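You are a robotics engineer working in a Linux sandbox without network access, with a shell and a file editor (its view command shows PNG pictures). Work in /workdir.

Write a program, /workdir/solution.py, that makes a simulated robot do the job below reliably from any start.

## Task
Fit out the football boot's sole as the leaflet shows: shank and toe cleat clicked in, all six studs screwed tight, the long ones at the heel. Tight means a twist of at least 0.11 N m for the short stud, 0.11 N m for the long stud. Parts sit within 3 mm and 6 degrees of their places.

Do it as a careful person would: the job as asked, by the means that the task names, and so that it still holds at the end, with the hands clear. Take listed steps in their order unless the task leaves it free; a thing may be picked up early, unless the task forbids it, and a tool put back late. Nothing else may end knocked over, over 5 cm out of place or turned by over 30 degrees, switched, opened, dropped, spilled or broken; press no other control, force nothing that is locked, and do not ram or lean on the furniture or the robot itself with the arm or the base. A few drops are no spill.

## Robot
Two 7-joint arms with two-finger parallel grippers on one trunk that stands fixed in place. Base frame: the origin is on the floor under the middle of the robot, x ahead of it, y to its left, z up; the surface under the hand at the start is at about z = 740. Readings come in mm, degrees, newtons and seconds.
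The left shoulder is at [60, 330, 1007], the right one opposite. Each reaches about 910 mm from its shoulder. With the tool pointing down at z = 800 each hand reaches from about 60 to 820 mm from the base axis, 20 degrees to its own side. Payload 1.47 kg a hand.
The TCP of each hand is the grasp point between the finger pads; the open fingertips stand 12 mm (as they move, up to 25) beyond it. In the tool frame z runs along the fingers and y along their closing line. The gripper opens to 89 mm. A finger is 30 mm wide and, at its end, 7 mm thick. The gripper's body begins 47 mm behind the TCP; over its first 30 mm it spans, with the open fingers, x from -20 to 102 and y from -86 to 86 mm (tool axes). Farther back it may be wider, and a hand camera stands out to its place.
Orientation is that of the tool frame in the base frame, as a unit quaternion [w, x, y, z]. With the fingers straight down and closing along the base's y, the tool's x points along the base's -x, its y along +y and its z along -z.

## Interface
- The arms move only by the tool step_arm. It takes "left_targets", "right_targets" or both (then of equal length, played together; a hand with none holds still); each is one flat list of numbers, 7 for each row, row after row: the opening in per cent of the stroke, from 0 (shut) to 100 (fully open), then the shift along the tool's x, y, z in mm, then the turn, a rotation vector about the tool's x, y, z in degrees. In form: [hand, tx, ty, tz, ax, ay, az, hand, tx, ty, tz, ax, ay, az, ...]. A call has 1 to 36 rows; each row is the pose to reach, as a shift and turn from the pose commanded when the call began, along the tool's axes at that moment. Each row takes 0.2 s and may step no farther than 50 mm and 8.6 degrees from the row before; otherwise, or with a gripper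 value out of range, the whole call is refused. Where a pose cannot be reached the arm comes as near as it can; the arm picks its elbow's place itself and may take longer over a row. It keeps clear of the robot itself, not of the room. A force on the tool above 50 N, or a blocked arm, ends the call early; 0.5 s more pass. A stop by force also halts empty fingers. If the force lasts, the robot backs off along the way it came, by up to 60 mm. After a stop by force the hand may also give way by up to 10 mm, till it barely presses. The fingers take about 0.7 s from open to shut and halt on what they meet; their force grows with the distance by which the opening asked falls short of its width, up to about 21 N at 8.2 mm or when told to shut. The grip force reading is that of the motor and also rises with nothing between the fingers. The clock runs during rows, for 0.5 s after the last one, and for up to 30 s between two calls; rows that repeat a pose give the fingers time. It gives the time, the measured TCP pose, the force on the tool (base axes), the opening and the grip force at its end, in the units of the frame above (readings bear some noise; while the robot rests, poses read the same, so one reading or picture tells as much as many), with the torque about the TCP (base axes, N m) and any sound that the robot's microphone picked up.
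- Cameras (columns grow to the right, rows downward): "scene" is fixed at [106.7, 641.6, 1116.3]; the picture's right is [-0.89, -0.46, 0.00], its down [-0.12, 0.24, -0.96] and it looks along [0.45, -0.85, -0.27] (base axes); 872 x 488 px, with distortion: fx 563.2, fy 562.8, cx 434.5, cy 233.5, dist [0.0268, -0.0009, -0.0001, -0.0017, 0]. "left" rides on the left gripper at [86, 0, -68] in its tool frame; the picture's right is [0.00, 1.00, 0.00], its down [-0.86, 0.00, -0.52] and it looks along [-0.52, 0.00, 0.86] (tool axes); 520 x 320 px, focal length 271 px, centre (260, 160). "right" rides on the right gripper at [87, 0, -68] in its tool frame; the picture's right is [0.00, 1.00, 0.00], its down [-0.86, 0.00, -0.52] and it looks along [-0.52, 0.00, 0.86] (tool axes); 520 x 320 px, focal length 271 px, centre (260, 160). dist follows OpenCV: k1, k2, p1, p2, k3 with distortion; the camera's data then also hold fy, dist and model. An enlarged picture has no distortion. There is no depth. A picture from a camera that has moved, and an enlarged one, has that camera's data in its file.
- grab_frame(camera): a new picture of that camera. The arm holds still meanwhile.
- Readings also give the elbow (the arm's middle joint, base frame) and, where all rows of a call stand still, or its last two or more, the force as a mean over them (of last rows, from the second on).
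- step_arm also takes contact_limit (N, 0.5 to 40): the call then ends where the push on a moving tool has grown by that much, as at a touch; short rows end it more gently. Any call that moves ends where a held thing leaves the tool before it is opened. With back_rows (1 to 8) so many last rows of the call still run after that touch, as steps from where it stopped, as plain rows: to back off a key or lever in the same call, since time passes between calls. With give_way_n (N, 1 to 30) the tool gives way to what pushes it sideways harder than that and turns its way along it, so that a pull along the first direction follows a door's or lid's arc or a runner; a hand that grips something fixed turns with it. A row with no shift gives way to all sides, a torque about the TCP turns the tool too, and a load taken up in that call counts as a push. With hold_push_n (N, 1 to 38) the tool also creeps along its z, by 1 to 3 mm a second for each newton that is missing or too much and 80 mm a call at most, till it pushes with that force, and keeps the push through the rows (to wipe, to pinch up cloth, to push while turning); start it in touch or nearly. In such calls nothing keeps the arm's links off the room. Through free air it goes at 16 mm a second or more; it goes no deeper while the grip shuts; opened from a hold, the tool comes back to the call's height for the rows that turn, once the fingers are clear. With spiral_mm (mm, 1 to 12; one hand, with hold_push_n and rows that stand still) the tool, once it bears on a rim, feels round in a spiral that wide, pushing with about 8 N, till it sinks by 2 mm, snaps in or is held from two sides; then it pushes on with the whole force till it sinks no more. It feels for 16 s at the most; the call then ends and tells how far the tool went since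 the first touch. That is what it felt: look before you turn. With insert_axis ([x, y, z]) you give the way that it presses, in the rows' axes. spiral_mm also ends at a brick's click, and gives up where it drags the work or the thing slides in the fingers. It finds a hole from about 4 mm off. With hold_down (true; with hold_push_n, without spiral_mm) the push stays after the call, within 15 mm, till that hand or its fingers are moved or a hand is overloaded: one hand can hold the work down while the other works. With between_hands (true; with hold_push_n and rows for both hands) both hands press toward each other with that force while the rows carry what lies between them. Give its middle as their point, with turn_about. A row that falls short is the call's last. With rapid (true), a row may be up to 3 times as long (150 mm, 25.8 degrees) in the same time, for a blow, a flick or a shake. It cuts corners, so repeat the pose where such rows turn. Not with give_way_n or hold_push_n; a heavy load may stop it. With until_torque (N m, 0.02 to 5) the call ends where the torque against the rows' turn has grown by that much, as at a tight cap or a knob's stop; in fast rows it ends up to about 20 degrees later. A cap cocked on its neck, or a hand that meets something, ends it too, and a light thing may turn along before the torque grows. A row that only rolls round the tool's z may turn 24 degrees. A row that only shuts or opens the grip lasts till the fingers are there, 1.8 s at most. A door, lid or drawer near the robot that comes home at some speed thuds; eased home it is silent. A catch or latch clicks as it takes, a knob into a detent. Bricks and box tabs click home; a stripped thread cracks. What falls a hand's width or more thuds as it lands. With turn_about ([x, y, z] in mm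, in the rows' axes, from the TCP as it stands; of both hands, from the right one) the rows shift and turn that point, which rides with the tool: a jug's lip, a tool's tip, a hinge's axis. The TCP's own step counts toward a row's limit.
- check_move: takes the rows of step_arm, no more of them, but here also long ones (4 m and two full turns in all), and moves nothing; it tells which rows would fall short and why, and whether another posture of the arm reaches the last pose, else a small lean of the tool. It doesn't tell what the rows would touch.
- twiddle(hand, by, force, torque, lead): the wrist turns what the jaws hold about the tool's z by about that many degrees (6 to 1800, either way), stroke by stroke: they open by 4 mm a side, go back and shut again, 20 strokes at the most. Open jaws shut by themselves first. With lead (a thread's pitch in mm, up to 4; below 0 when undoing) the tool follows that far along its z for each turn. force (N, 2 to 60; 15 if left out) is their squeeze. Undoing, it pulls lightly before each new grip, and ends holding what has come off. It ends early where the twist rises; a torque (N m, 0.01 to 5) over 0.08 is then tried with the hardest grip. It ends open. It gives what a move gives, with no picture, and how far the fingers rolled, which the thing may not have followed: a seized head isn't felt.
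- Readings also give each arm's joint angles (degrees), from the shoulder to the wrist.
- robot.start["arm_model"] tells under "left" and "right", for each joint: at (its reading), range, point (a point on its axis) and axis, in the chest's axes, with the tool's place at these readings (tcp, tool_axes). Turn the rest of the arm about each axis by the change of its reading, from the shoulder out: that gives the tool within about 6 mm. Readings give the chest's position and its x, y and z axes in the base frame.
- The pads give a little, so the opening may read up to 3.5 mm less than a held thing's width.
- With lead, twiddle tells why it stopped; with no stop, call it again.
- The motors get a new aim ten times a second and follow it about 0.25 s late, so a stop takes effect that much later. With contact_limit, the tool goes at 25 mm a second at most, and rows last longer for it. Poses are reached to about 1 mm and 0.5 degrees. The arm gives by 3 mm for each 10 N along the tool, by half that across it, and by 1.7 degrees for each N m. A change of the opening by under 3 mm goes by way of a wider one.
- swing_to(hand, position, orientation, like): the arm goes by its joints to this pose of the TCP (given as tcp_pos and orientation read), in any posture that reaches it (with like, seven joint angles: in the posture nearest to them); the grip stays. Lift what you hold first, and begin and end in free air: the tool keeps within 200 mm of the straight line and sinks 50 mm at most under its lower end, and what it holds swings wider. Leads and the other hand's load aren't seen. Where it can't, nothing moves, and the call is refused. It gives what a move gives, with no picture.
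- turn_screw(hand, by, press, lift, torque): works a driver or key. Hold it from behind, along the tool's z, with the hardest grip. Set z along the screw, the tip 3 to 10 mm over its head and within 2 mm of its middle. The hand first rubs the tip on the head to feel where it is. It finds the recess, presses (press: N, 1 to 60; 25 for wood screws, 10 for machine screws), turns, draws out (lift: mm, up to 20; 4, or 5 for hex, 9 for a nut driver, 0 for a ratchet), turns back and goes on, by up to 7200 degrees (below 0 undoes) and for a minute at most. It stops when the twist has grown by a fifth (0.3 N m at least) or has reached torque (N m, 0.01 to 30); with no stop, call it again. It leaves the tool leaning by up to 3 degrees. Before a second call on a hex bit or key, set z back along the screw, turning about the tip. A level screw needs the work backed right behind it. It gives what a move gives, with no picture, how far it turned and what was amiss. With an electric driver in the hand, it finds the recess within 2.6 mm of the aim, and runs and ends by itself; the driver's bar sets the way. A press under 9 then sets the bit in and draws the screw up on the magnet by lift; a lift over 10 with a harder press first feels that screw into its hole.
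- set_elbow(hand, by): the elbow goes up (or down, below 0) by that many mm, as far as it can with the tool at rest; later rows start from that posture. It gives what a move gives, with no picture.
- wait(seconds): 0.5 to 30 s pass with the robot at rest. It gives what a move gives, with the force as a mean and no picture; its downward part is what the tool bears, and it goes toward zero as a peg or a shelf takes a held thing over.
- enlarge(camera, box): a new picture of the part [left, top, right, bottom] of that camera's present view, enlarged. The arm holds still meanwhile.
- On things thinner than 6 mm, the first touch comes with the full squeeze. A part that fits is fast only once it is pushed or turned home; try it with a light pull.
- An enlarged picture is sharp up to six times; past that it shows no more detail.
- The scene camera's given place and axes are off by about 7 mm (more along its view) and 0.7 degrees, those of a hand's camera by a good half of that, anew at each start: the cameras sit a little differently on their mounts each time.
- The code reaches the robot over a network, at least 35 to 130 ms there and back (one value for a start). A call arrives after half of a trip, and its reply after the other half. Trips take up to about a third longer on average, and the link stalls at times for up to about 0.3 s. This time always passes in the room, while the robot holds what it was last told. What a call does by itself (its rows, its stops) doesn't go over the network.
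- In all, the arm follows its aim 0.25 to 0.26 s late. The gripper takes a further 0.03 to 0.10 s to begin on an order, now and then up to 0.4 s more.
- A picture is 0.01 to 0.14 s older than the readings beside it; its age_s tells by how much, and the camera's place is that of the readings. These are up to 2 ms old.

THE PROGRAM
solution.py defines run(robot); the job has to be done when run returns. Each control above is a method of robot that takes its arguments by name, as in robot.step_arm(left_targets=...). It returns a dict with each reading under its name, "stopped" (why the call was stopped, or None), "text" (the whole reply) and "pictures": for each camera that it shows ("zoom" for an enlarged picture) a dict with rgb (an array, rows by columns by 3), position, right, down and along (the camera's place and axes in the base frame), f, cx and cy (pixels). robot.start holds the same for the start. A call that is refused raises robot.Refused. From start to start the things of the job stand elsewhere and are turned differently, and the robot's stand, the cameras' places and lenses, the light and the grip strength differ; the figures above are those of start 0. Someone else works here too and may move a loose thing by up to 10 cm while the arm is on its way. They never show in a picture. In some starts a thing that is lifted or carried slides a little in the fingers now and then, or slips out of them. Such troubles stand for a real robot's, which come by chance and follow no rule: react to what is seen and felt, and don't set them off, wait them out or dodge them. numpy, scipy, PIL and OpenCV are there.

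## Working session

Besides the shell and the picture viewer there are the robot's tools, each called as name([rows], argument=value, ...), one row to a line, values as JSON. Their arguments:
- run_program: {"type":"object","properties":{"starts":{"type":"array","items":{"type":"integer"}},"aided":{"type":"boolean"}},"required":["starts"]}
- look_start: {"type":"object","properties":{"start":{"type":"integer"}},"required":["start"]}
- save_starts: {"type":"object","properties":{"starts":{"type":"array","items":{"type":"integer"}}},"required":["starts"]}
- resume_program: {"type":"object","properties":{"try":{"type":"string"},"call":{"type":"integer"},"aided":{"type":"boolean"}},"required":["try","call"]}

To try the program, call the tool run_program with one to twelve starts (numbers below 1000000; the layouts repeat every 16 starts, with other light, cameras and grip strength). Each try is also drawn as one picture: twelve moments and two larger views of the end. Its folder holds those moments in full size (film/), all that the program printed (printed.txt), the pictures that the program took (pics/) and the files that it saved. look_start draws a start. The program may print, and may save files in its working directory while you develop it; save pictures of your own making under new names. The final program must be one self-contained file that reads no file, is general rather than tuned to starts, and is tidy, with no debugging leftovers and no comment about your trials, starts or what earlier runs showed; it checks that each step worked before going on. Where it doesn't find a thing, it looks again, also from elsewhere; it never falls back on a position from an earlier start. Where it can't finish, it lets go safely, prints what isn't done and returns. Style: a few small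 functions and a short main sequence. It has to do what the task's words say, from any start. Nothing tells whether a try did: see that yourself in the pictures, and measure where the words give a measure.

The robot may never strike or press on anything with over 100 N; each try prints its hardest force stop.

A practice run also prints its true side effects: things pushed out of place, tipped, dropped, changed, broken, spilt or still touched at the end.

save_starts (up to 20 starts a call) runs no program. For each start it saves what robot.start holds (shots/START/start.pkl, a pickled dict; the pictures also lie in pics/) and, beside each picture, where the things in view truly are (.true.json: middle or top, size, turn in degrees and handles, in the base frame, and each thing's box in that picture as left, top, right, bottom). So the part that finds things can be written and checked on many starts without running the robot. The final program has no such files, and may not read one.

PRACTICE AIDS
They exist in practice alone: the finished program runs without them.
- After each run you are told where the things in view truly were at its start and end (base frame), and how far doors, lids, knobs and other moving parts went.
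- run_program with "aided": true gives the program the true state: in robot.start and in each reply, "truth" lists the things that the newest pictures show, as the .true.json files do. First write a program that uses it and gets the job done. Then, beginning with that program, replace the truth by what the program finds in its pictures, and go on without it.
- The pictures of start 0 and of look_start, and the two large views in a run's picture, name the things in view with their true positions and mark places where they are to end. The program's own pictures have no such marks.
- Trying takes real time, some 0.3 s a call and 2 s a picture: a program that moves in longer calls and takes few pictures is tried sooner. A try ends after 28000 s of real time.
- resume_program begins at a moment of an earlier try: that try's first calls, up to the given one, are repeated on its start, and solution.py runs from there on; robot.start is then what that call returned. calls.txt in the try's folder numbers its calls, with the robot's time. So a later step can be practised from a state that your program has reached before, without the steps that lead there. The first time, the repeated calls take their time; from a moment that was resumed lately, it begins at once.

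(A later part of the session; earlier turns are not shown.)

```bash
cd /workdir; cat dev/src/a_*.py dev/src/b_*.py
```

```text
"""Fit out a football boot's sole: shank, toe cleat, two rails, heel bridge and six studs.

Lengths are in mm and angles in degrees. A pose is a 4 x 4 matrix in the base frame.
"""
import itertools
import re
from contextlib import suppress
from dataclasses import dataclass
from functools import lru_cache
from operator import itemgetter

import cv2
import numpy as np
from scipy.ndimage import map_coordinates
from scipy.optimize import least_squares, minimize
from scipy.spatial import ConvexHull
from scipy.spatial.transform import Rotation

X, Y, Z = np.eye(3)
first = itemgetter(0)


class Failed(Exception):
    """A step did not work."""


# ---------------------------------------------------------------- poses

def turn(vector):
    pose = np.eye(4)
    pose[:3, :3] = Rotation.from_rotvec(vector, degrees=True).as_matrix()
    return pose


def shift(vector):
    pose = np.eye(4)
    pose[:3, 3] = vector
    return pose


def place(pose):
    return pose[:3, 3]


def rotvec(pose):
    return Rotation.from_matrix(pose[:3, :3]).as_rotvec(degrees=True)


def inverse(pose):
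    return np.linalg.inv(pose)


def apply(pose, points):
    return np.asarray(points) @ pose[:3, :3].T + pose[:3, 3]


def nudged(pose, change):
    """The pose shifted by change[:3] and turned about its origin by change[3:], in base axes."""
    return shift(place(pose) + change[:3]) @ turn(change[3:]) @ shift(-place(pose)) @ pose


def norm(vector):
    return np.linalg.norm(vector, axis=-1)


def heading(vector):
    return np.degrees(np.arctan2(vector[1], vector[0]))


def wrapped(angle):
    return (angle + 180) % 360 - 180


def tilt_of(axis):
    return np.degrees(np.arctan2(norm(axis[:2]), axis[2]))


def near(pose, other, distance, angle):
    return norm(place(pose) - place(other)) < distance and norm(rotvec(inverse(pose) @ other)) < angle


def pointing_down(yaw):
    return turn(Z * yaw) @ turn(Y * 180)


def lean_and_yaw(tool):
    """Splits a tool's orientation so that it equals turn(lean) @ pointing_down(yaw)."""
    axis = np.cross(-Z, tool[:3, 2])
    lean = axis / max(norm(axis), 1e-9) * tilt_of(-tool[:3, 2])
    return lean, heading(-(turn(-lean) @ tool)[:3, 0])


# ---------------------------------------------------------------- shapes

def ring(radius, z, half=(0, 0), sides=24):
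    """The corners of a level polygon; with half, of a rectangle with rounded corners."""
    angles = (np.arange(sides) + (0.5 if sides > 6 else 0)) * 2 * np.pi / sides
    rim = np.c_[np.cos(angles), np.sin(angles)]
    return np.c_[rim * radius + np.sign(rim) * half, np.full(sides, z)]


def prism(radius, low, high, half=(0, 0), sides=24):
    return np.vstack([ring(radius, low, half, sides), ring(radius, high, half, sides)])


def box(x, y, z):
    return np.array(list(itertools.product(x, y, z)), float)


def faces(corners):
    """The planes that bound the convex body with these corners."""
    return np.unique(ConvexHull(corners).equations.round(5), axis=0)


def column(corners, yaw=0):
    """The planes of an upright column that holds these corners. Heights over its top count double."""
    normals = np.vstack([apply(turn(Z * (yaw + 11.25)), ring(1, 0, sides=16)), 2 * Z])
    return np.c_[normals, -(corners @ normals.T).max(0)]


def outside(planes, points):
    """How far each point is out of a convex body (below 0 inside it)."""
    return (points @ planes[:, :-1].T + planes[:, -1]).max(-1)


def crosses(planes, points, eye):
    """Whether the line from each point to the eye passes through a convex body."""
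    before = points @ planes[:, :3].T + planes[:, 3]
    closing = before - (planes[:, :3] @ eye + planes[:, 3]) + 1e-12
    enter = np.where(closing > 0, before / closing, 0).max(-1, initial=0)
    leave = np.where(closing < 0, before / closing, 1).min(-1, initial=1)
    return enter < leave


def edge_samples(corners):
    """Rows of point, tangent, the two faces' normals and length, along a convex body's edges."""
    hull = ConvexHull(corners)
    for face, others in enumerate(hull.neighbors):
        for other in others[others > face]:
            normals = hull.equations[[face, other], :3]
            start, end = corners[np.intersect1d(*hull.simplices[[face, other]])]
            length = norm(end - start)
            count = int(np.ceil(length / 2))
            if normals[0] @ normals[1] < 0.9999 and length > 0.2:
                for share in (np.arange(count) + 0.5) / count:
                    yield [*(start + (end - start) * share), *(end - start) / length, *normals.ravel(), length / count]


class Solid:
    """Convex pieces whose edges can be matched in a picture."""

    def __init__(self, *pieces):
        self.corners = np.vstack(pieces)
        self.planes = [faces(piece) for piece in pieces]
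        samples = np.array([row for piece in pieces for row in edge_samples(piece)])
        self.points, self.tangents, self.normal_a, self.normal_b, self.lengths = np.split(samples, [3, 6, 9, 12], 1)
        self.sharp = (self.normal_a * self.normal_b).sum(1) < 0.75

    def edges_seen_from(self, eye, covers=()):
        """Points, tangents and lengths of the outlines and creases that nothing hides."""
        rays = eye - self.points
        front_a, front_b = (rays * self.normal_a).sum(1) > 0, (rays * self.normal_b).sum(1) > 0
        seen = np.flatnonzero((front_a != front_b) | (self.sharp & front_a))
        for planes in [*self.planes, *covers]:
            seen = seen[~crosses(planes + [0, 0, 0, 0.1], self.points[seen], eye)]
        return self.points[seen], self.tangents[seen], self.lengths[seen, 0]


# ---------------------------------------------------------------- the parts

class Kind:
    """A sort of part. Its origin is the point to grip, with x along it and z up as it is fitted."""

    def __init__(self, name, colour, pieces, grip_height, tilts, screws=False, clicks=False):
        self.name, self.colour, self.grip_height, self.tilts = name, colour, grip_height, tilts
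        self.screws, self.clicks, self.period = screws, clicks, 60 if screws else 180
        pieces = [piece - Z * grip_height for piece in pieces]
        self.corners = np.vstack(pieces)
        self.radius = norm(self.corners).max()
        self.marks = [piece for piece in pieces if np.ptp(piece[:, 2]) < 0.1]
        # A stud lies, and is gripped, where its hexagon shows corners.
        self.solid = Solid(*[apply(turn(Z * 30 * screws), piece) for piece in pieces])

    def resting(self, spot, yaw, tilt):
        """The pose in which it lies on this spot, rolled about its x by tilt."""
        roll = turn(X * tilt)
        return shift(spot - Z * apply(roll, self.corners)[:, 2].min()) @ turn(Z * yaw) @ roll


def strap(spacing):
    holes = [prism(6.2, 7.3, 7.35) + X * side * spacing / 2 for side in (-1, 1)]
    return [prism(10.5, 0, 7.3, (spacing / 2 + 0.1, 0)), *holes]


def insert(length, width, height, stripe):
    return [prism(3.5, 0, height, (length / 2 - 3.5, width / 2 - 3.5)),
            box((4 - length / 2, length / 2 - 4), (-stripe / 2, stripe / 2), (height, height + 0.05))]


def stud(height, base):
    thread = [prism(2.3, z, z + 1.8, sides=12) for z in (0, 1.85, 3.7)]
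    return [*thread, prism(9.7, 5.5, 13.4, sides=6), np.vstack([ring(base, 13.4), ring(5.3, height)])]


SHANK = Kind("shank", "charcoal", insert(44, 15.6, 12, 8), 8.5, (0, 90, 180), clicks=True)
CLEAT = Kind("toe cleat", "red", insert(28, 11.8, 13.5, 4), 9, (0, 90, 180), clicks=True)
RAIL = Kind("forefoot rail", "orange", strap(48), 4.5, (0, 90))
BRIDGE = Kind("heel bridge", "blue", strap(41), 4.5, (0, 90))
SHORT_STUD = Kind("short stud", "silver", stud(18.9, 8.3), 9.5, (0, 39, 90, 180), screws=True)
LONG_STUD = Kind("long stud", "black", stud(22.8, 7.8), 9.5, (0, 39, 104.5, 180), screws=True)
KINDS = [SHANK, CLEAT, RAIL, BRIDGE, SHORT_STUD, LONG_STUD]
PITCH = 0.8
TIGHT = 0.15


# ---------------------------------------------------------------- the boot on its stand
# Its origin is on the table under the middle of the four forefoot posts, with y towards the heel.

TABLE = 740
SOLE = 133
POSTS = np.array([[-24.5, -24], [24.5, -24], [-24.5, 24], [24.5, 24], [-18.7, 107], [22.3, 107]]) @ [X, Y] + Z * 136
STUD_SET, STUD_HOME = 139.6, 135.3
OUTLINE = np.array([[-2, -76], [20, -69], [36, -48], [46, -10], [47, 20], [37, 120], [25, 143], [2, 151],
                    [-21, 143], [-33, 120], [-45, 15], [-45, -10], [-39, -48], [-24, -69]])
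BOOT = np.array([[x, y, z] for x, y in OUTLINE for z in (0, SOLE)])
STAND = box((-48, 52), (-84, 166), (0, 8))
RACK = box((-70, 14), (-284, -124), (0, 16))
RACK_HOLES = box((-52, -4), (-250, -204, -158), (16,))
SCREWS = np.vstack([box((-28,), (-273, -135), (19,)), box((-34, 38), (-70, 152), (11,))])
SUPPORTS = [STAND, RACK, *[box((-4, 4), (-4, 4), (-16, -6)) + hole for hole in RACK_HOLES], BOOT]
FIXTURES = [STAND, RACK, BOOT, *[prism(6, -136, 4, sides=8) + post for post in POSTS],
            *[prism(5, -11, 1, sides=8) + screw for screw in SCREWS]]
LEAFLET = np.vstack([box((0, 250), (-210, 210), (0,)), box((193,), (-210, 210), (265,))])

# What the leaflet shows, in its order: each part with the place of its underside and its turn.
STEPS = [(SHANK, [1.85, 63, SOLE], 90), (CLEAT, [-1.85, -56.3, SOLE], 0),
         (RAIL, [24.5, 0, SOLE], 90), (RAIL, [-24.5, 0, SOLE], 90), (BRIDGE, [1.8, 107, SOLE], 0),
         *[(SHORT_STUD, [x, y, STUD_HOME], 0) for x, y, _ in POSTS[:4]],
         *[(LONG_STUD, [x, y, STUD_HOME], 0) for x, y, _ in POSTS[4:]]]


# ---------------------------------------------------------------- the gripper, in its tool frame

STROKE = 89
CAMERA_MOUNT = shift([86.5, 0, -68]) @ turn(Y * -31.13) @ turn(Z * 90)
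HOUSING = [((-20, 20), (-52, 52), (-77, -47)), ((-37, 37), (-52, 52), (-150, -77)), ((-62, -20), (-25, 25), (-115, -70)),
           ((65, 102), (-20, 20), (-95, -52)), ((37, 75), (-15, 15), (-140, -85)), ((-45, 45), (-45, 45), (-280, -150))]


def fingertip(gap):
    """How far the fingers reach beyond the TCP at this opening."""
    return np.sqrt(55 ** 2 - (gap / 2 - 9) ** 2) - 29.9


def fingers(gap):
    """The ranges in x, y and z of the boxes that make up both fingers."""
    tip = fingertip(gap)
    return [((-width, width), (side * (gap / 2 + inner), side * (gap / 2 + outer)), (tip - high, tip - low))
            for side in (-1, 1)
            for width, inner, outer, low, high in ((15, 0, 7, 0, 50), (11, 7, 13, 11, 60), (15, 0, 42, 48, 100))]


def skin(boxes, step):
    """Points all over the faces of these boxes."""
    points = []
    for ranges in boxes:
        grid = box(*[np.linspace(low, high, int(abs(high - low) / step) + 2) for low, high in ranges])
        points.append(grid[np.isclose(grid[:, :, None], ranges).any((1, 2))])
    return np.vstack(points)


@lru_cache
def finger_skin(gap):
    boxes = fingers(gap)
    return np.vstack([skin(boxes[0::3] + boxes[1::3], 6), skin(boxes[2::3], 15)])


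HOUSING_SKIN = skin(HOUSING, 20)
```

```bash
cd /workdir; cat dev/src/c_*.py dev/src/d_*.py
```

```text
# ---------------------------------------------------------------- pictures

class View:
    """A hand camera's picture, with the tool's pose and the camera's mount at that moment."""

    def __init__(self, picture, tool, mount, gap):
        self.rgb, self.tool, self.mount = picture["rgb"], tool, mount
        self.focal, self.centre = picture["f"], np.array([picture["cx"], picture["cy"]])
        self.fingers = [apply(tool, box(*ranges)) for ranges in fingers(gap)]
        self.covers = [faces(corners) for corners in self.fingers]
        self.light = cv2.GaussianBlur(np.log(self.rgb.astype(np.float32) + 8), (0, 0), 1.0)
        self.tint = self.light[..., [0, 2]] - self.light[..., [1]]
        self.fields = {}

    @property
    def camera(self):
        return self.tool @ self.mount

    def pixels(self, points):
        local = apply(inverse(self.camera), points)
        return self.centre + self.focal * local[..., :2] / np.maximum(local[..., 2:], 1)

    def on_level(self, pixels, z):
        """Where the rays through these pixels meet the level z."""
        camera = self.camera
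        rays = (np.asarray(pixels) - self.centre) / self.focal @ camera[:3, :2].T + camera[:3, 2]
        return place(camera) + rays * (z - camera[2, 3]) / np.minimum(rays[..., 2:], -1e-3)

    def pixels_per_mm(self, point):
        return self.focal / apply(inverse(self.camera), point)[2]

    def sample(self, image, points):
        """An image's values where these points appear; 0 for those out of view."""
        columns, rows = np.moveaxis(self.pixels(points), -1, 0)
        return map_coordinates(image, [rows, columns], order=0)

    def silhouette(self, bodies):
        mask = np.zeros(self.rgb.shape[:2], np.uint8)
        for corners in bodies:
            cv2.fillConvexPoly(mask, cv2.convexHull(self.pixels(corners).round().astype(np.int32)), 1)
        return mask > 0

    def slopes(self):
        """Per pixel and colour, the gradient as a complex number, with changes of tint stressed."""
        light = self.light + 1.5 * (self.light - self.light.mean(2, keepdims=True))
        return np.gradient(light, axis=1) + 1j * np.gradient(light, axis=0)

    def edge_field(self, blur):
        """Per pixel, the direction of the sharp edge nearby as a doubled angle, and its strength up to about 1."""
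        if not self.fields:
            slopes = self.slopes()
            steep = norm(slopes) / np.sqrt(3)
            sharp = np.maximum(steep - norm(smoothed(slopes, 2.5)) / np.sqrt(3), 0).astype(np.float32)
            crest = sharp ** 2 / (cv2.dilate(sharp, np.ones((3, 3))) ** 2 + 0.008 ** 2)
            self.fields[0] = (crest * (slopes ** 2).mean(2) / (steep ** 2 + 1e-9)).astype(np.complex64)
        blur = round(max(blur, 0.75) * 4) / 4
        if blur not in self.fields:
            field = smoothed(self.fields[0], blur) * np.float32(np.hypot(1, blur / 0.65))
            self.fields[blur] = 1.2 * field / np.sqrt(abs(field) ** 2 + 0.5)
        return self.fields[blur]

    def colours(self, table_tint):
        """Masks of the pixels that have each colour, judged against the table's own tint."""
        red, blue = np.moveaxis(self.tint - table_tint, -1, 0)
        shade = np.percentile(self.light.mean(2), 75) - self.light.mean(2)
        grey = (abs(red + 0.03) < 0.17) & (abs(blue - 0.08) < 0.2)
        return {"table": (np.hypot(red, blue) < 0.045) & (shade < 0.9), "silver": grey & (shade < 0.85),
                "charcoal": grey & (shade > 0.4), "black": grey & (shade > 0.85),
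                "orange": (red > 0.22) & (blue < -0.2), "red": (red > 0.3) & (blue > -0.15),
                "blue": (red < -0.22) & (blue > 0.36)}

    def knots(self, allowed, least):
        """The pixels round which edges run in all directions, as they do on a small part, clearest first."""
        slopes = self.slopes()
        squares = slopes ** 2 / np.sqrt(abs(slopes) ** 2 + 0.04 ** 2).mean(2, keepdims=True) ** 2
        strength = cv2.GaussianBlur(abs(squares).mean(2), (0, 0), 5.5) - abs(smoothed(squares.mean(2), 5.5))
        rows, columns = np.nonzero((strength == cv2.dilate(strength, np.ones((11, 11)))) & (strength > least) & allowed)
        return np.c_[columns, rows][np.argsort(-strength[rows, columns])]


def share(mask, size):
    """Per pixel, how much of the square round it lies in the mask."""
    return cv2.blur(mask.astype(np.float32), (size, size))


def smoothed(field, blur):
    return cv2.GaussianBlur(field.real, (0, 0), blur) + 1j * cv2.GaussianBlur(field.imag, (0, 0), blur)


def visible_edges(solid, pose, view):
    return solid.edges_seen_from(apply(inverse(pose), place(view.camera)), [planes @ pose for planes in view.covers])


def template(edges, pose, view):
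    """The edges' pixels, and weights that sum the edge field there to a score from 0 to 1."""
    points, tangents, lengths = edges
    pixels = view.pixels(apply(pose, points))
    along = (view.pixels(apply(pose, points + tangents)) - pixels) @ [1, 1j]
    weights = -np.conj(along ** 2) / (abs(along) + 1e-9) * lengths
    return pixels, weights / (abs(weights).sum() + 40 * view.pixels_per_mm(place(pose)))


def search(solid, poses, view, offsets):
    """Score and pose of the best match among these offsets, for each of these poses."""
    field = view.edge_field(0.6 * view.pixels_per_mm(place(poses[0])))
    height, width = field.shape
    field = np.pad(field, ((height, height), (width, width))).ravel()
    for pose in poses:
        pixels, weights = template(visible_edges(solid, pose, view), pose, view)
        moves = view.pixels(place(pose) + offsets) - view.pixels(place(pose))
        starts, steps = (np.rint(array).astype(int) @ [1, 3 * width] for array in (pixels + [width, height], moves))
        scores = (field.take(starts + steps[:, None], mode="clip") @ weights.astype(np.complex64)).real
        yield scores.max(), shift(offsets[scores.argmax()]) @ pose


def refine(solid, pose, view, freedoms):
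    """Score and pose of the best match nearby; each freedom is one step of shift and turn."""
    for blur in (0.55, 0.25):
        edges = visible_edges(solid, pose, view)
        field = view.edge_field(blur * view.pixels_per_mm(place(pose)))

        def misfit(amounts):
            pixels, weights = template(edges, nudged(pose, amounts @ freedoms), view)
            return -(map_coordinates(field, pixels.T[::-1], order=1) @ weights).real

        simplex = np.vstack([np.zeros(len(freedoms)), np.eye(len(freedoms)) * blur * 1.5])
        best = minimize(misfit, simplex[0], method="Nelder-Mead",
                        options={"initial_simplex": simplex, "xatol": 0.03, "fatol": 2e-3})
        pose = nudged(pose, best.x @ freedoms)
    return -best.fun, pose


def best_fit(solid, poses, view, offsets, freedoms):
    """Score and pose of the best match near any of these poses."""
    found = sorted(search(solid, poses, view, offsets), key=first, reverse=True)
    return max((refine(solid, pose, view, freedoms) for _, pose in found[:4]), key=first)


def grid(span, across=X, along=Y):
    """Offsets up to span in the plane of two directions, 1 mm apart."""
    steps = box(range(-span, span + 1), range(-span, span + 1), (0,))
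    return steps[norm(steps) <= span, :2] @ [across, along]


# ---------------------------------------------------------------- the arms

CRUISE = TABLE + 220
REACH = 649


def backed(tool, height):
    """The tool's pose raised by this height, without a shift along the line on which the fingers shut."""
    way = Z - tool[2, 1] * tool[:3, 1]
    return shift(way * height / way[2]) @ tool


class Arm:
    """One arm with its gripper and its camera."""

    def __init__(self, robot, side):
        self.robot, self.side, self.sign = robot, side, 1 if side == "left" else -1
        self.shoulder = np.array([60, 330 * self.sign, 1007])
        self.mount, self.table_tint, self.opening = CAMERA_MOUNT, None, STROKE
        self.parking = shift([300, 420 * self.sign, 1050]) @ pointing_down(100 * self.sign)
        self.other, self.missed = None, []
        self.read(robot.start)

    def read(self, reply):
        """Takes in the readings. The tool's pose scatters round the pose that was aimed at."""
        self.reply, self.gap = reply, reply[f"{self.side}_finger_gap"]
        self.tool = self.aimed = shift(reply[f"{self.side}_tcp_pos"])
        self.tool[:3, :3] = Rotation.from_quat(np.roll(reply[f"{self.side}_orientation"], -1)).as_matrix()
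        return reply["stopped"]

    def call(self, control, **arguments):
        try:
            return getattr(self.robot, control)(**arguments)
        except self.robot.Refused as refusal:
            raise Failed(f"{control} was refused: {refusal}") from refusal

    def bearing(self, point):
        return heading(point - self.shoulder)

    def wrist_roll(self, tool):
        """About how far the last joint is from the middle of its range."""
        return wrapped(lean_and_yaw(tool)[1] - self.bearing(place(tool)) - 180)

    def stretch(self, tool):
        """How far the wrist is from the shoulder at this pose."""
        wrist = place(tool) - 247 * tool[:3, 2] - self.shoulder
        along = wrist @ tool[:3, 2]
        return np.hypot(along, norm(wrist - along * tool[:3, 2]) - 76)

    def strain(self, tool):
        """What it costs to hold this pose: more when stretched, folded, tilted, twisted or across; inf out of reach."""
        low, high = sorted(self.stretch(shift(Z * rise) @ tool) for rise in (0, max(CRUISE - tool[2, 3], 60)))
        roll = abs(self.wrist_roll(tool))
        if high > REACH - 5 or low < 150 or roll > 150:
            return np.inf
        return (max(high + 50 - REACH, 0) / 15 + max(260 - low, 0) / 40 + max(roll - 100, 0) / 25 + roll / 500
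                + tilt_of(-tool[:3, 2]) / 15 + max(-self.sign * tool[1, 3], 0) / 150
                + 6 * sum(near(backed(tool, pose[2, 3] - tool[2, 3]), pose, 50, 15) for pose in self.missed))

    def path_to(self, goal, step):
        """Poses on the straight way to the goal, turning the way that the wrist's range allows."""
        (lean, yaw), (last_lean, last_yaw) = lean_and_yaw(self.aimed), lean_and_yaw(goal)
        start, way, swing = place(self.aimed), place(goal) - place(self.aimed), wrapped(last_yaw - yaw)
        if abs(swing) > 20:
            joint = self.sign * self.reply[f"{self.side}_joint angles"][6]
            swing = (self.wrist_roll(goal) - joint - wrapped(self.wrist_roll(self.aimed) - joint)
                     + self.bearing(place(goal)) - self.bearing(start))
        count = int(max(norm(way) / step, (abs(swing) + norm(last_lean - lean)) / 8)) + 1
        return [shift(start + way * part) @ turn(lean + (last_lean - lean) * part) @ pointing_down(yaw + swing * part)
                for part in np.arange(1, count + 1) / count]

    def follow(self, poses, **options):
        """Plays these poses as one call, and tells why it stopped, if it did."""
        rows = [[100 * self.opening / STROKE, *place(step), *rotvec(step)] for step in inverse(self.aimed) @ poses]
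        stopped = self.read(self.call("step_arm", **{f"{self.side}_targets": np.ravel(rows).tolist()}, **options))
        if not (stopped or options) and near(self.tool, poses[-1], 6, 3):
            self.aimed = poses[-1]
        return stopped

    def go(self, goal, step=45):
        path = self.path_to(goal, step)
        for start in range(0, len(path), 20):
            leg = path[start:start + 20]
            if self.follow(leg + leg[-1:]):
                raise Failed(f"the {self.side} arm was stopped: {self.reply['stopped']}")
        if not near(self.tool, goal, 8, 4):
            self.missed.append(goal)
            raise Failed(f"the {self.side} arm fell short")

    def settle(self, goal):
        """Goes to the goal, and takes the mean of a few arrivals' scatter out of the aim."""
        self.go(goal, 20)
        for count in (1.5, 2.5, 3.5):
            error = np.r_[place(self.tool) - place(goal), rotvec(self.tool @ inverse(goal))]
            self.aimed = nudged(goal, error / count)
            self.go(goal)

    def feel(self, goal, force, step):
        """Creeps towards the goal, and tells whether something stopped it."""
        return self.follow(self.path_to(goal, step) + [goal], contact_limit=force)

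    def rise(self, height, step=45):
        if height > 2:
            self.go(backed(self.aimed, height), step)

    def travel(self, goal, opening):
        """Goes to the goal over the top of everything on the table, with the other arm out of the way."""
        if goal is not self.parking:
            self.other.park()
        far = not near(self.tool, goal, 20, 15)
        self.rise(far * (CRUISE - self.aimed[2, 3]))
        self.opening = min(opening, STROKE)
        if far and goal[2, 3] < CRUISE:
            self.go(backed(goal, CRUISE - goal[2, 3]))
        self.go(goal)

    @property
    def parked(self):
        return near(self.tool, self.parking, 20, 15)

    def park(self):
        """Takes the arm aside, into a posture with all joints far from their ends."""
        if not self.parked:
            self.rise(CRUISE - self.aimed[2, 3])
            with suppress(Failed):
                self.travel(self.parking, self.opening)
            orientation = np.roll(Rotation.from_matrix(self.parking[:3, :3]).as_quat(), 1)
            self.read(self.call("swing_to", hand=self.side, position=place(self.parking).tolist(),
                                orientation=orientation.tolist(), like=[-20, -40, 0, 140, 0, 85, -100]))

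    def grip(self, opening):
        self.opening = min(opening, STROKE)
        self.follow([self.aimed] * 3)

    def holds_something(self):
        return self.opening == 0 and self.gap > 4

    def heard(self, sound):
        return bool(re.search(f"heard:.*{sound}", self.reply["text"]))

    def picture(self):
        return View(self.call("grab_frame", camera=self.side)["pictures"][self.side], self.tool, self.mount, self.gap)

    def close_up(self, points):
        """An enlarged picture of the room that these points span."""
        wide = View(self.robot.start["pictures"][self.side], self.tool, self.mount, self.gap)
        pixels = np.clip(wide.pixels(points), 0, wide.rgb.shape[1::-1])
        if np.ptp(pixels, axis=0).min() < 12:
            raise Failed("the place is out of the camera's view")
        reply = self.call("enlarge", camera=self.side, box=[round(float(edge)) for edge in (*pixels.min(0), *pixels.max(0))])
        return View(reply["pictures"]["zoom"], self.tool, self.mount, self.gap)

    def close_up_round(self, point, radius):
        return self.close_up(point + ring(max(radius, 30), 0) @ (self.tool @ self.mount)[:3, :3].T)

    def aim(self, target, roll, distance, lean=0):
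        """Brings the camera to this distance from the target, leaning outwards as far as it must to get there."""
        bearing = self.bearing(target)
        sight = place(CAMERA_MOUNT) + distance * apply(turn(Y * -27), Z)
        for angle in range(lean, 45, 4):
            tool = turn(Z * bearing) @ turn(Y * -angle) @ pointing_down(180 + self.sign * roll)
            tool = shift(target - apply(tool, sight)) @ tool
            tool[2, 3] = max(tool[2, 3], CRUISE)
            if 170 < self.stretch(tool) < REACH - 20:
                return self.travel(tool, STROKE)
        raise Failed("that view is out of reach")
```

```bash
cd /workdir; cat dev/src/e_*.py dev/src/f_*.py
```

```text
# ---------------------------------------------------------------- finding the boot, and how the cameras sit

def brass_spots(view, level):
    """The middles, in pixels, of the brass patches that are the size of a post at this level."""
    light = view.light.mean(2)
    red, blue = np.moveaxis(view.tint - np.median(view.tint[light >= np.percentile(light, 85)], axis=0), -1, 0)
    brass = cv2.morphologyEx(((blue < -0.3) & (red > -0.05) & (red < 0.5)).astype(np.uint8), cv2.MORPH_CLOSE, np.ones((3, 3)))
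    for contour in cv2.findContours(brass, cv2.RETR_EXTERNAL, cv2.CHAIN_APPROX_NONE)[0]:
        moments = cv2.moments(cv2.convexHull(contour))
        if moments["m00"] > 20 and contour.min() > 0 and (contour < np.subtract(light.shape[::-1], 1)).all():
            middle = np.array([moments["m10"], moments["m01"]]) / moments["m00"]
            if 70 < moments["m00"] / view.pixels_per_mm(view.on_level(middle, level)) ** 2 < 260:
                yield middle


def match_posts(view):
    """The boot's rough pose, the posts seen and their pixels; None unless five or more show."""
    level = TABLE + POSTS[0, 2]
    pixels = np.array(list(brass_spots(view, level))).reshape(-1, 2)
    spots, matches = view.on_level(pixels, level), []
    for (toe, heel), (front, back) in itertools.product(itertools.permutations(spots, 2), (POSTS[[0, 5]], POSTS[[1, 4]])):
        if abs(norm(heel - toe) / norm(back - front) - 1) < 0.12:
            boot = shift((toe + heel) / 2) @ turn(Z * (heading(heel - toe) - heading(back - front))) @ shift(-(front + back) / 2)
            gaps = norm(apply(boot, POSTS)[:, None] - spots)
            seen = gaps.min(1) < 10
            if seen.sum() >= 5:
                matches.append((np.minimum(gaps.min(1), 10).sum(), boot, POSTS[seen], pixels[gaps.argmin(1)[seen]]))
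    return min(matches, key=first)[1:] if matches else None


def find_boot(arms):
    for (x, y), arm in itertools.product([(520, 0), (620, 0), (420, 0), (520, 200), (520, -200)], arms):
        with suppress(Failed):
            arm.aim(np.array([x, y, TABLE + SOLE]), -60, 300)
            match = match_posts(arm.picture())
            if match:
                return match[0]
    raise Failed("the boot was not found")


def sightings_of_posts(arm, boot):
    """Views of the posts from five sides, each with the posts and their pixels."""
    middle, sightings = apply(boot, POSTS[[0, 5]].mean(0)), []
    for roll, lean in ((-130, 0), (-70, 25), (0, 0), (50, 0), (110, 25), (25, 15), (-40, 10), (-100, 10)):
        with suppress(Failed):
            arm.aim(middle, roll, 200, lean)
            view = arm.close_up(apply(boot, box((-48, 48), (-48, 130), (SOLE,))))
            match = match_posts(view)
            if match:
                sightings.append((view, *match[1:]))
        if len(sightings) == 5:
            break
    if len(sightings) < 3:
        raise Failed(f"the {arm.side} camera could not be calibrated")
    return sightings


def calibrate(arms, rough):
    """Fits the boot's pose and both cameras' mounts to the posts, and returns the boot's pose."""
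    sightings = [sightings_of_posts(arm, rough) for arm in arms]
    spread = np.array([4, 4, 7, 0.4, 0.4, 0.4] * 2 + [50, 50, 1, 20])

    def boot_for(changes):
        return shift(changes[12:15]) @ rough @ turn(Z * changes[15])

    def misfits(changes):
        errors = [0.15 * changes / spread]
        for arm, seen, change in zip(arms, sightings, changes[:12].reshape(2, 6)):
            arm.mount = CAMERA_MOUNT @ shift(change[:3]) @ turn(change[3:])
            for view, posts, pixels in seen:
                view.mount, posts = arm.mount, apply(boot_for(changes), posts)
                errors.append((view.pixels(posts) - pixels).ravel() / view.pixels_per_mm(posts[0]))
        return np.concatenate(errors)

    best = least_squares(misfits, np.zeros(16), loss="soft_l1", f_scale=0.25).x
    if np.median(abs(misfits(best))) > 0.6:
        raise Failed("the views of the boot disagree")
    return boot_for(best)


# ---------------------------------------------------------------- what lies on the table

CELL = 4
ON_THE_LEVEL = np.diag([1, 1, 1, 4, 4, 4])[[0, 1, 5]]
ANY_WAY = np.diag([1, 1, 1, 4, 4, 4])
GOOD_MATCH, FAIR_MATCH = 0.42, 0.36


@dataclass(eq=False)
class Part:
    kind: Kind
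    pose: np.ndarray
    score: float = 0

    @property
    def corners(self):
        return apply(self.pose, self.kind.corners)

    @property
    def tilt(self):
        return tilt_of(self.pose[:3, 2])


class Bench:
    """The boot, the leaflet, the bare table and the parts, as last seen."""

    def __init__(self, boot):
        self.boot, self.level = boot, boot[2, 3]
        self.loose, self.fitted, self.failed_grasps = [], [], []
        self.leaflet = []
        self.cells = place(boot) + box(range(-360, 360, CELL), range(-500, 600, CELL), (0,)).reshape(720 // CELL, -1, 3)
        self.bare = np.zeros(self.cells.shape[:2], bool)
        self.supports = [(column(body)[:-1] @ inverse(boot), self.level + body[:, 2].max()) for body in SUPPORTS]

    def level_under(self, point):
        return [self.level, *[level for planes, level in self.supports if outside(planes, point) < 0]][-1]

    def levels_along(self, view, point, span):
        """The places on the camera's ray through this point where a part could rest."""
        pixel = view.pixels(point)
        levels = {level for planes, level in self.supports if outside(planes, view.on_level(pixel, level + 8)) < span / 2}
        return [view.on_level(pixel, level + 8) - Z * 8 for level in {self.level, *levels} if abs(level + 8 - point[2]) < 40]

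    def obstacles(self, but=None):
        """The planes of everything that the gripper must keep off."""
        parts = [part for part in self.loose + self.fitted if part is not but]
        return [np.array([[0, 0, 2, -2 * self.level]]), *self.leaflet,
                *[column(body) @ inverse(self.boot) for body in FIXTURES],
                *[column(part.corners, heading(part.pose[:3, 0])) for part in parts]]

    def missing(self):
        """The kinds of which fewer have been found than the leaflet shows."""
        known = [part.kind for part in self.loose + self.fitted]
        return [kind for kind in KINDS if known.count(kind) < [step[0] for step in STEPS].count(kind)]

    def loose_ones(self, kind):
        return [part for part in self.loose if part.kind is kind]

    def note(self, part):
        self.loose = [other for other in self.loose if norm(place(other.pose) - place(part.pose)) > 12] + [part]

    def find_leaflet(self):
        """Puts the leaflet where the bare table behind the boot ends along a line of its width."""
        strip = box((-16, -6, 10, 30), range(-200, 201, 20), (0,))
        places = place(self.boot) + box(range(80, 280, CELL), range(-260, 340, 10), (0,))
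        found = []
        for yaw in range(-14, 15, 2):
            cells = (places[:, None] + apply(turn(Z * yaw), strip) - self.cells[0, 0]) / CELL
            scores = map_coordinates(self.bare * 1.0, [cells[..., 0], cells[..., 1]], order=0) @ -np.sign(strip[:, 0])
            found.append((scores.max() * 2 / len(strip), shift(places[scores.argmax()]) @ turn(Z * yaw)))
        score, pose = max(found, key=first)
        self.leaflet = [faces(apply(pose, LEAFLET))] if score > 0.4 else []

    def open_spots(self, arms, point):
        """A few roomy places on the table, not too far from the point, that both arms reach."""
        room = cv2.distanceTransform(np.pad(self.bare, 1).astype(np.uint8), cv2.DIST_L2, 5)[1:-1, 1:-1] * CELL
        cells, room = self.cells[::5, ::5].reshape(-1, 3), room[::5, ::5].ravel()
        for part in self.loose:
            room = np.minimum(room, norm(cells - place(part.pose)) - part.kind.radius)
        costs = (np.maximum(75 - room, 0) * 8 + norm(cells - point) / 4
                 + np.maximum(130 - outside(self.supports[-1][0], cells), 0) * 3
                 + sum(np.maximum(norm((cells - arm.shoulder)[:, :2]) - 620, 0) * 3 for arm in arms))
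        costs[room < 30] = np.inf
        spots = []
        while len(spots) < 3 and costs.min() < np.inf:
            spots.append(cells[costs.argmin()])
            costs[norm(cells - spots[-1]) < 70] = np.inf
        return spots


def colour_match(view, colours, part):
    """The share of the part's outline that has its colour, or lacks it where a stripe or a hole should show."""
    facing = apply(inverse(part.pose), place(view.camera))[2] > 10
    marks = view.silhouette([apply(part.pose, mark) for mark in part.kind.marks if facing])
    inside = view.silhouette([part.corners]) & ~view.silhouette(view.fingers)
    return (colours[part.kind.colour] != marks)[inside].sum() / (inside.sum() + 1)


def identify(bench, arm, kinds, point, span):
    """The part of one of these kinds that a close look shows within span of the point, or None."""
    view = arm.close_up_round(point, max(kind.radius for kind in kinds) + span * 0.7)
    colours, found = view.colours(arm.table_tint), []
    for kind, spot in itertools.product(kinds, bench.levels_along(view, point, span)):
        height = spot[2] - bench.level
        for tilt in kind.tilts:
            period = 360 if tilt % 180 else kind.period
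            poses = [kind.resting(spot, yaw, tilt) for yaw in np.arange(0, period, 85 / kind.radius)]
            score, pose = best_fit(kind.solid, poses, view, grid(span), ANY_WAY if height > SOLE / 2 else ON_THE_LEVEL)
            part = Part(kind, pose, score)
            colour = colour_match(view, colours, part)
            if score > GOOD_MATCH and colour > 0.7 and abs(bench.level_under(place(pose)) - spot[2]) < 1:
                found.append((score + 0.25 * colour - 0.015 * height - 0.04 * (tilt > 0), part))
    return max(found, key=first)[1] if found else None


def scan(bench, arm, least=0.45):
    """Takes a wide picture, notes the bare table in it and looks closely at whatever may be a missing part."""
    view = arm.picture()
    hidden = view.silhouette([*view.fingers, apply(bench.boot, BOOT)])
    stands = view.silhouette([apply(bench.boot, body) for body in (STAND, RACK)])
    if arm.table_tint is None:
        around = view.silhouette([apply(bench.boot, box((-130, 110), (-120, 300), (0,)))])
        arm.table_tint = np.median(view.tint[around & ~hidden & ~stands], axis=0)
    colours = view.colours(arm.table_tint)
    table = cv2.morphologyEx(colours.pop("table").astype(np.uint8), cv2.MORPH_OPEN, np.ones((7, 7))) > 0
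    bench.bare |= view.sample((table & ~hidden & ~stands).astype(np.uint8), bench.cells) > 0
    sole = view.silhouette([apply(bench.boot, BOOT[1::2])]) & ~view.silhouette(view.fingers)
    posts = view.silhouette([apply(bench.boot, prism(6, -3, 4) + post) for post in POSTS])
    clear = share(hidden & ~sole | posts, 9) < 0.01
    grounded = share((table | stands) & ~hidden | sole, 51) > 0.35
    vivid = {name: share(colours[name], 11) for name in ("orange", "red", "blue")}
    for column, row in view.knots(clear & grounded & (share(sum(colours.values()) > 0, 11) > 0.6), least):
        known = view.silhouette([part.corners for part in bench.loose + bench.fitted])
        hues = [name for name, shares in vivid.items() if shares[row, column] > 0.15]
        kinds = [kind for kind in bench.missing() if (kind.colour in hues if hues else kind.colour not in vivid)]
        point = view.on_level([column, row], bench.level + 8 + SOLE * sole[row, column])
        if kinds and share(known, 7)[row, column] < 0.01 and view.pixels_per_mm(point) > 0.5:
            part = identify(bench, arm, kinds, point, round(max(kind.radius for kind in kinds) / 2 + 11))
            if part:
                bench.note(part)


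def viewpoints(bench, arms, round_number):
    """Arm, target and wrist roll of views that cover the table; they differ from round to round."""
    spread, twist = 1 + round_number % 3 * 0.3, (0, 70, -70)[round_number % 3]
    return [(arm, place(bench.boot) + [x, 40 + arm.sign * y * spread, 0], np.clip(roll + twist, -130, 130))
            for arm in arms for x, y, roll in ((90, 0, 50), (90, 250, 0), (-110, 250, -60), (-120, 0, -120))]


def survey(bench, arms):
    for arm, target, roll in viewpoints(bench, arms, 0):
        with suppress(Failed):
            arm.aim(target, roll, 340)
            scan(bench, arm)
    bench.find_leaflet()


def hunt(bench, arms, kind, last_seen):
    """Looks round, from where a part was last seen outwards, until one of this kind is known."""
    below = np.array([*last_seen[:2], bench.level])
    views = [(0.45, (min(arms, key=lambda arm: norm(below - arm.shoulder) - 200 * arm.other.parked), below, 0))]
    for number, least in enumerate((0.45, 0.38, 0.32)):
        views += [(least, view) for view in sorted(viewpoints(bench, arms, number), key=lambda view: norm(view[1] - below))]
    for least, (arm, target, roll) in views:
        with suppress(Failed):
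            arm.aim(target, roll, 340)
            scan(bench, arm, least)
        if bench.loose_ones(kind):
            return
    raise Failed(f"no {kind.name} was found")
```

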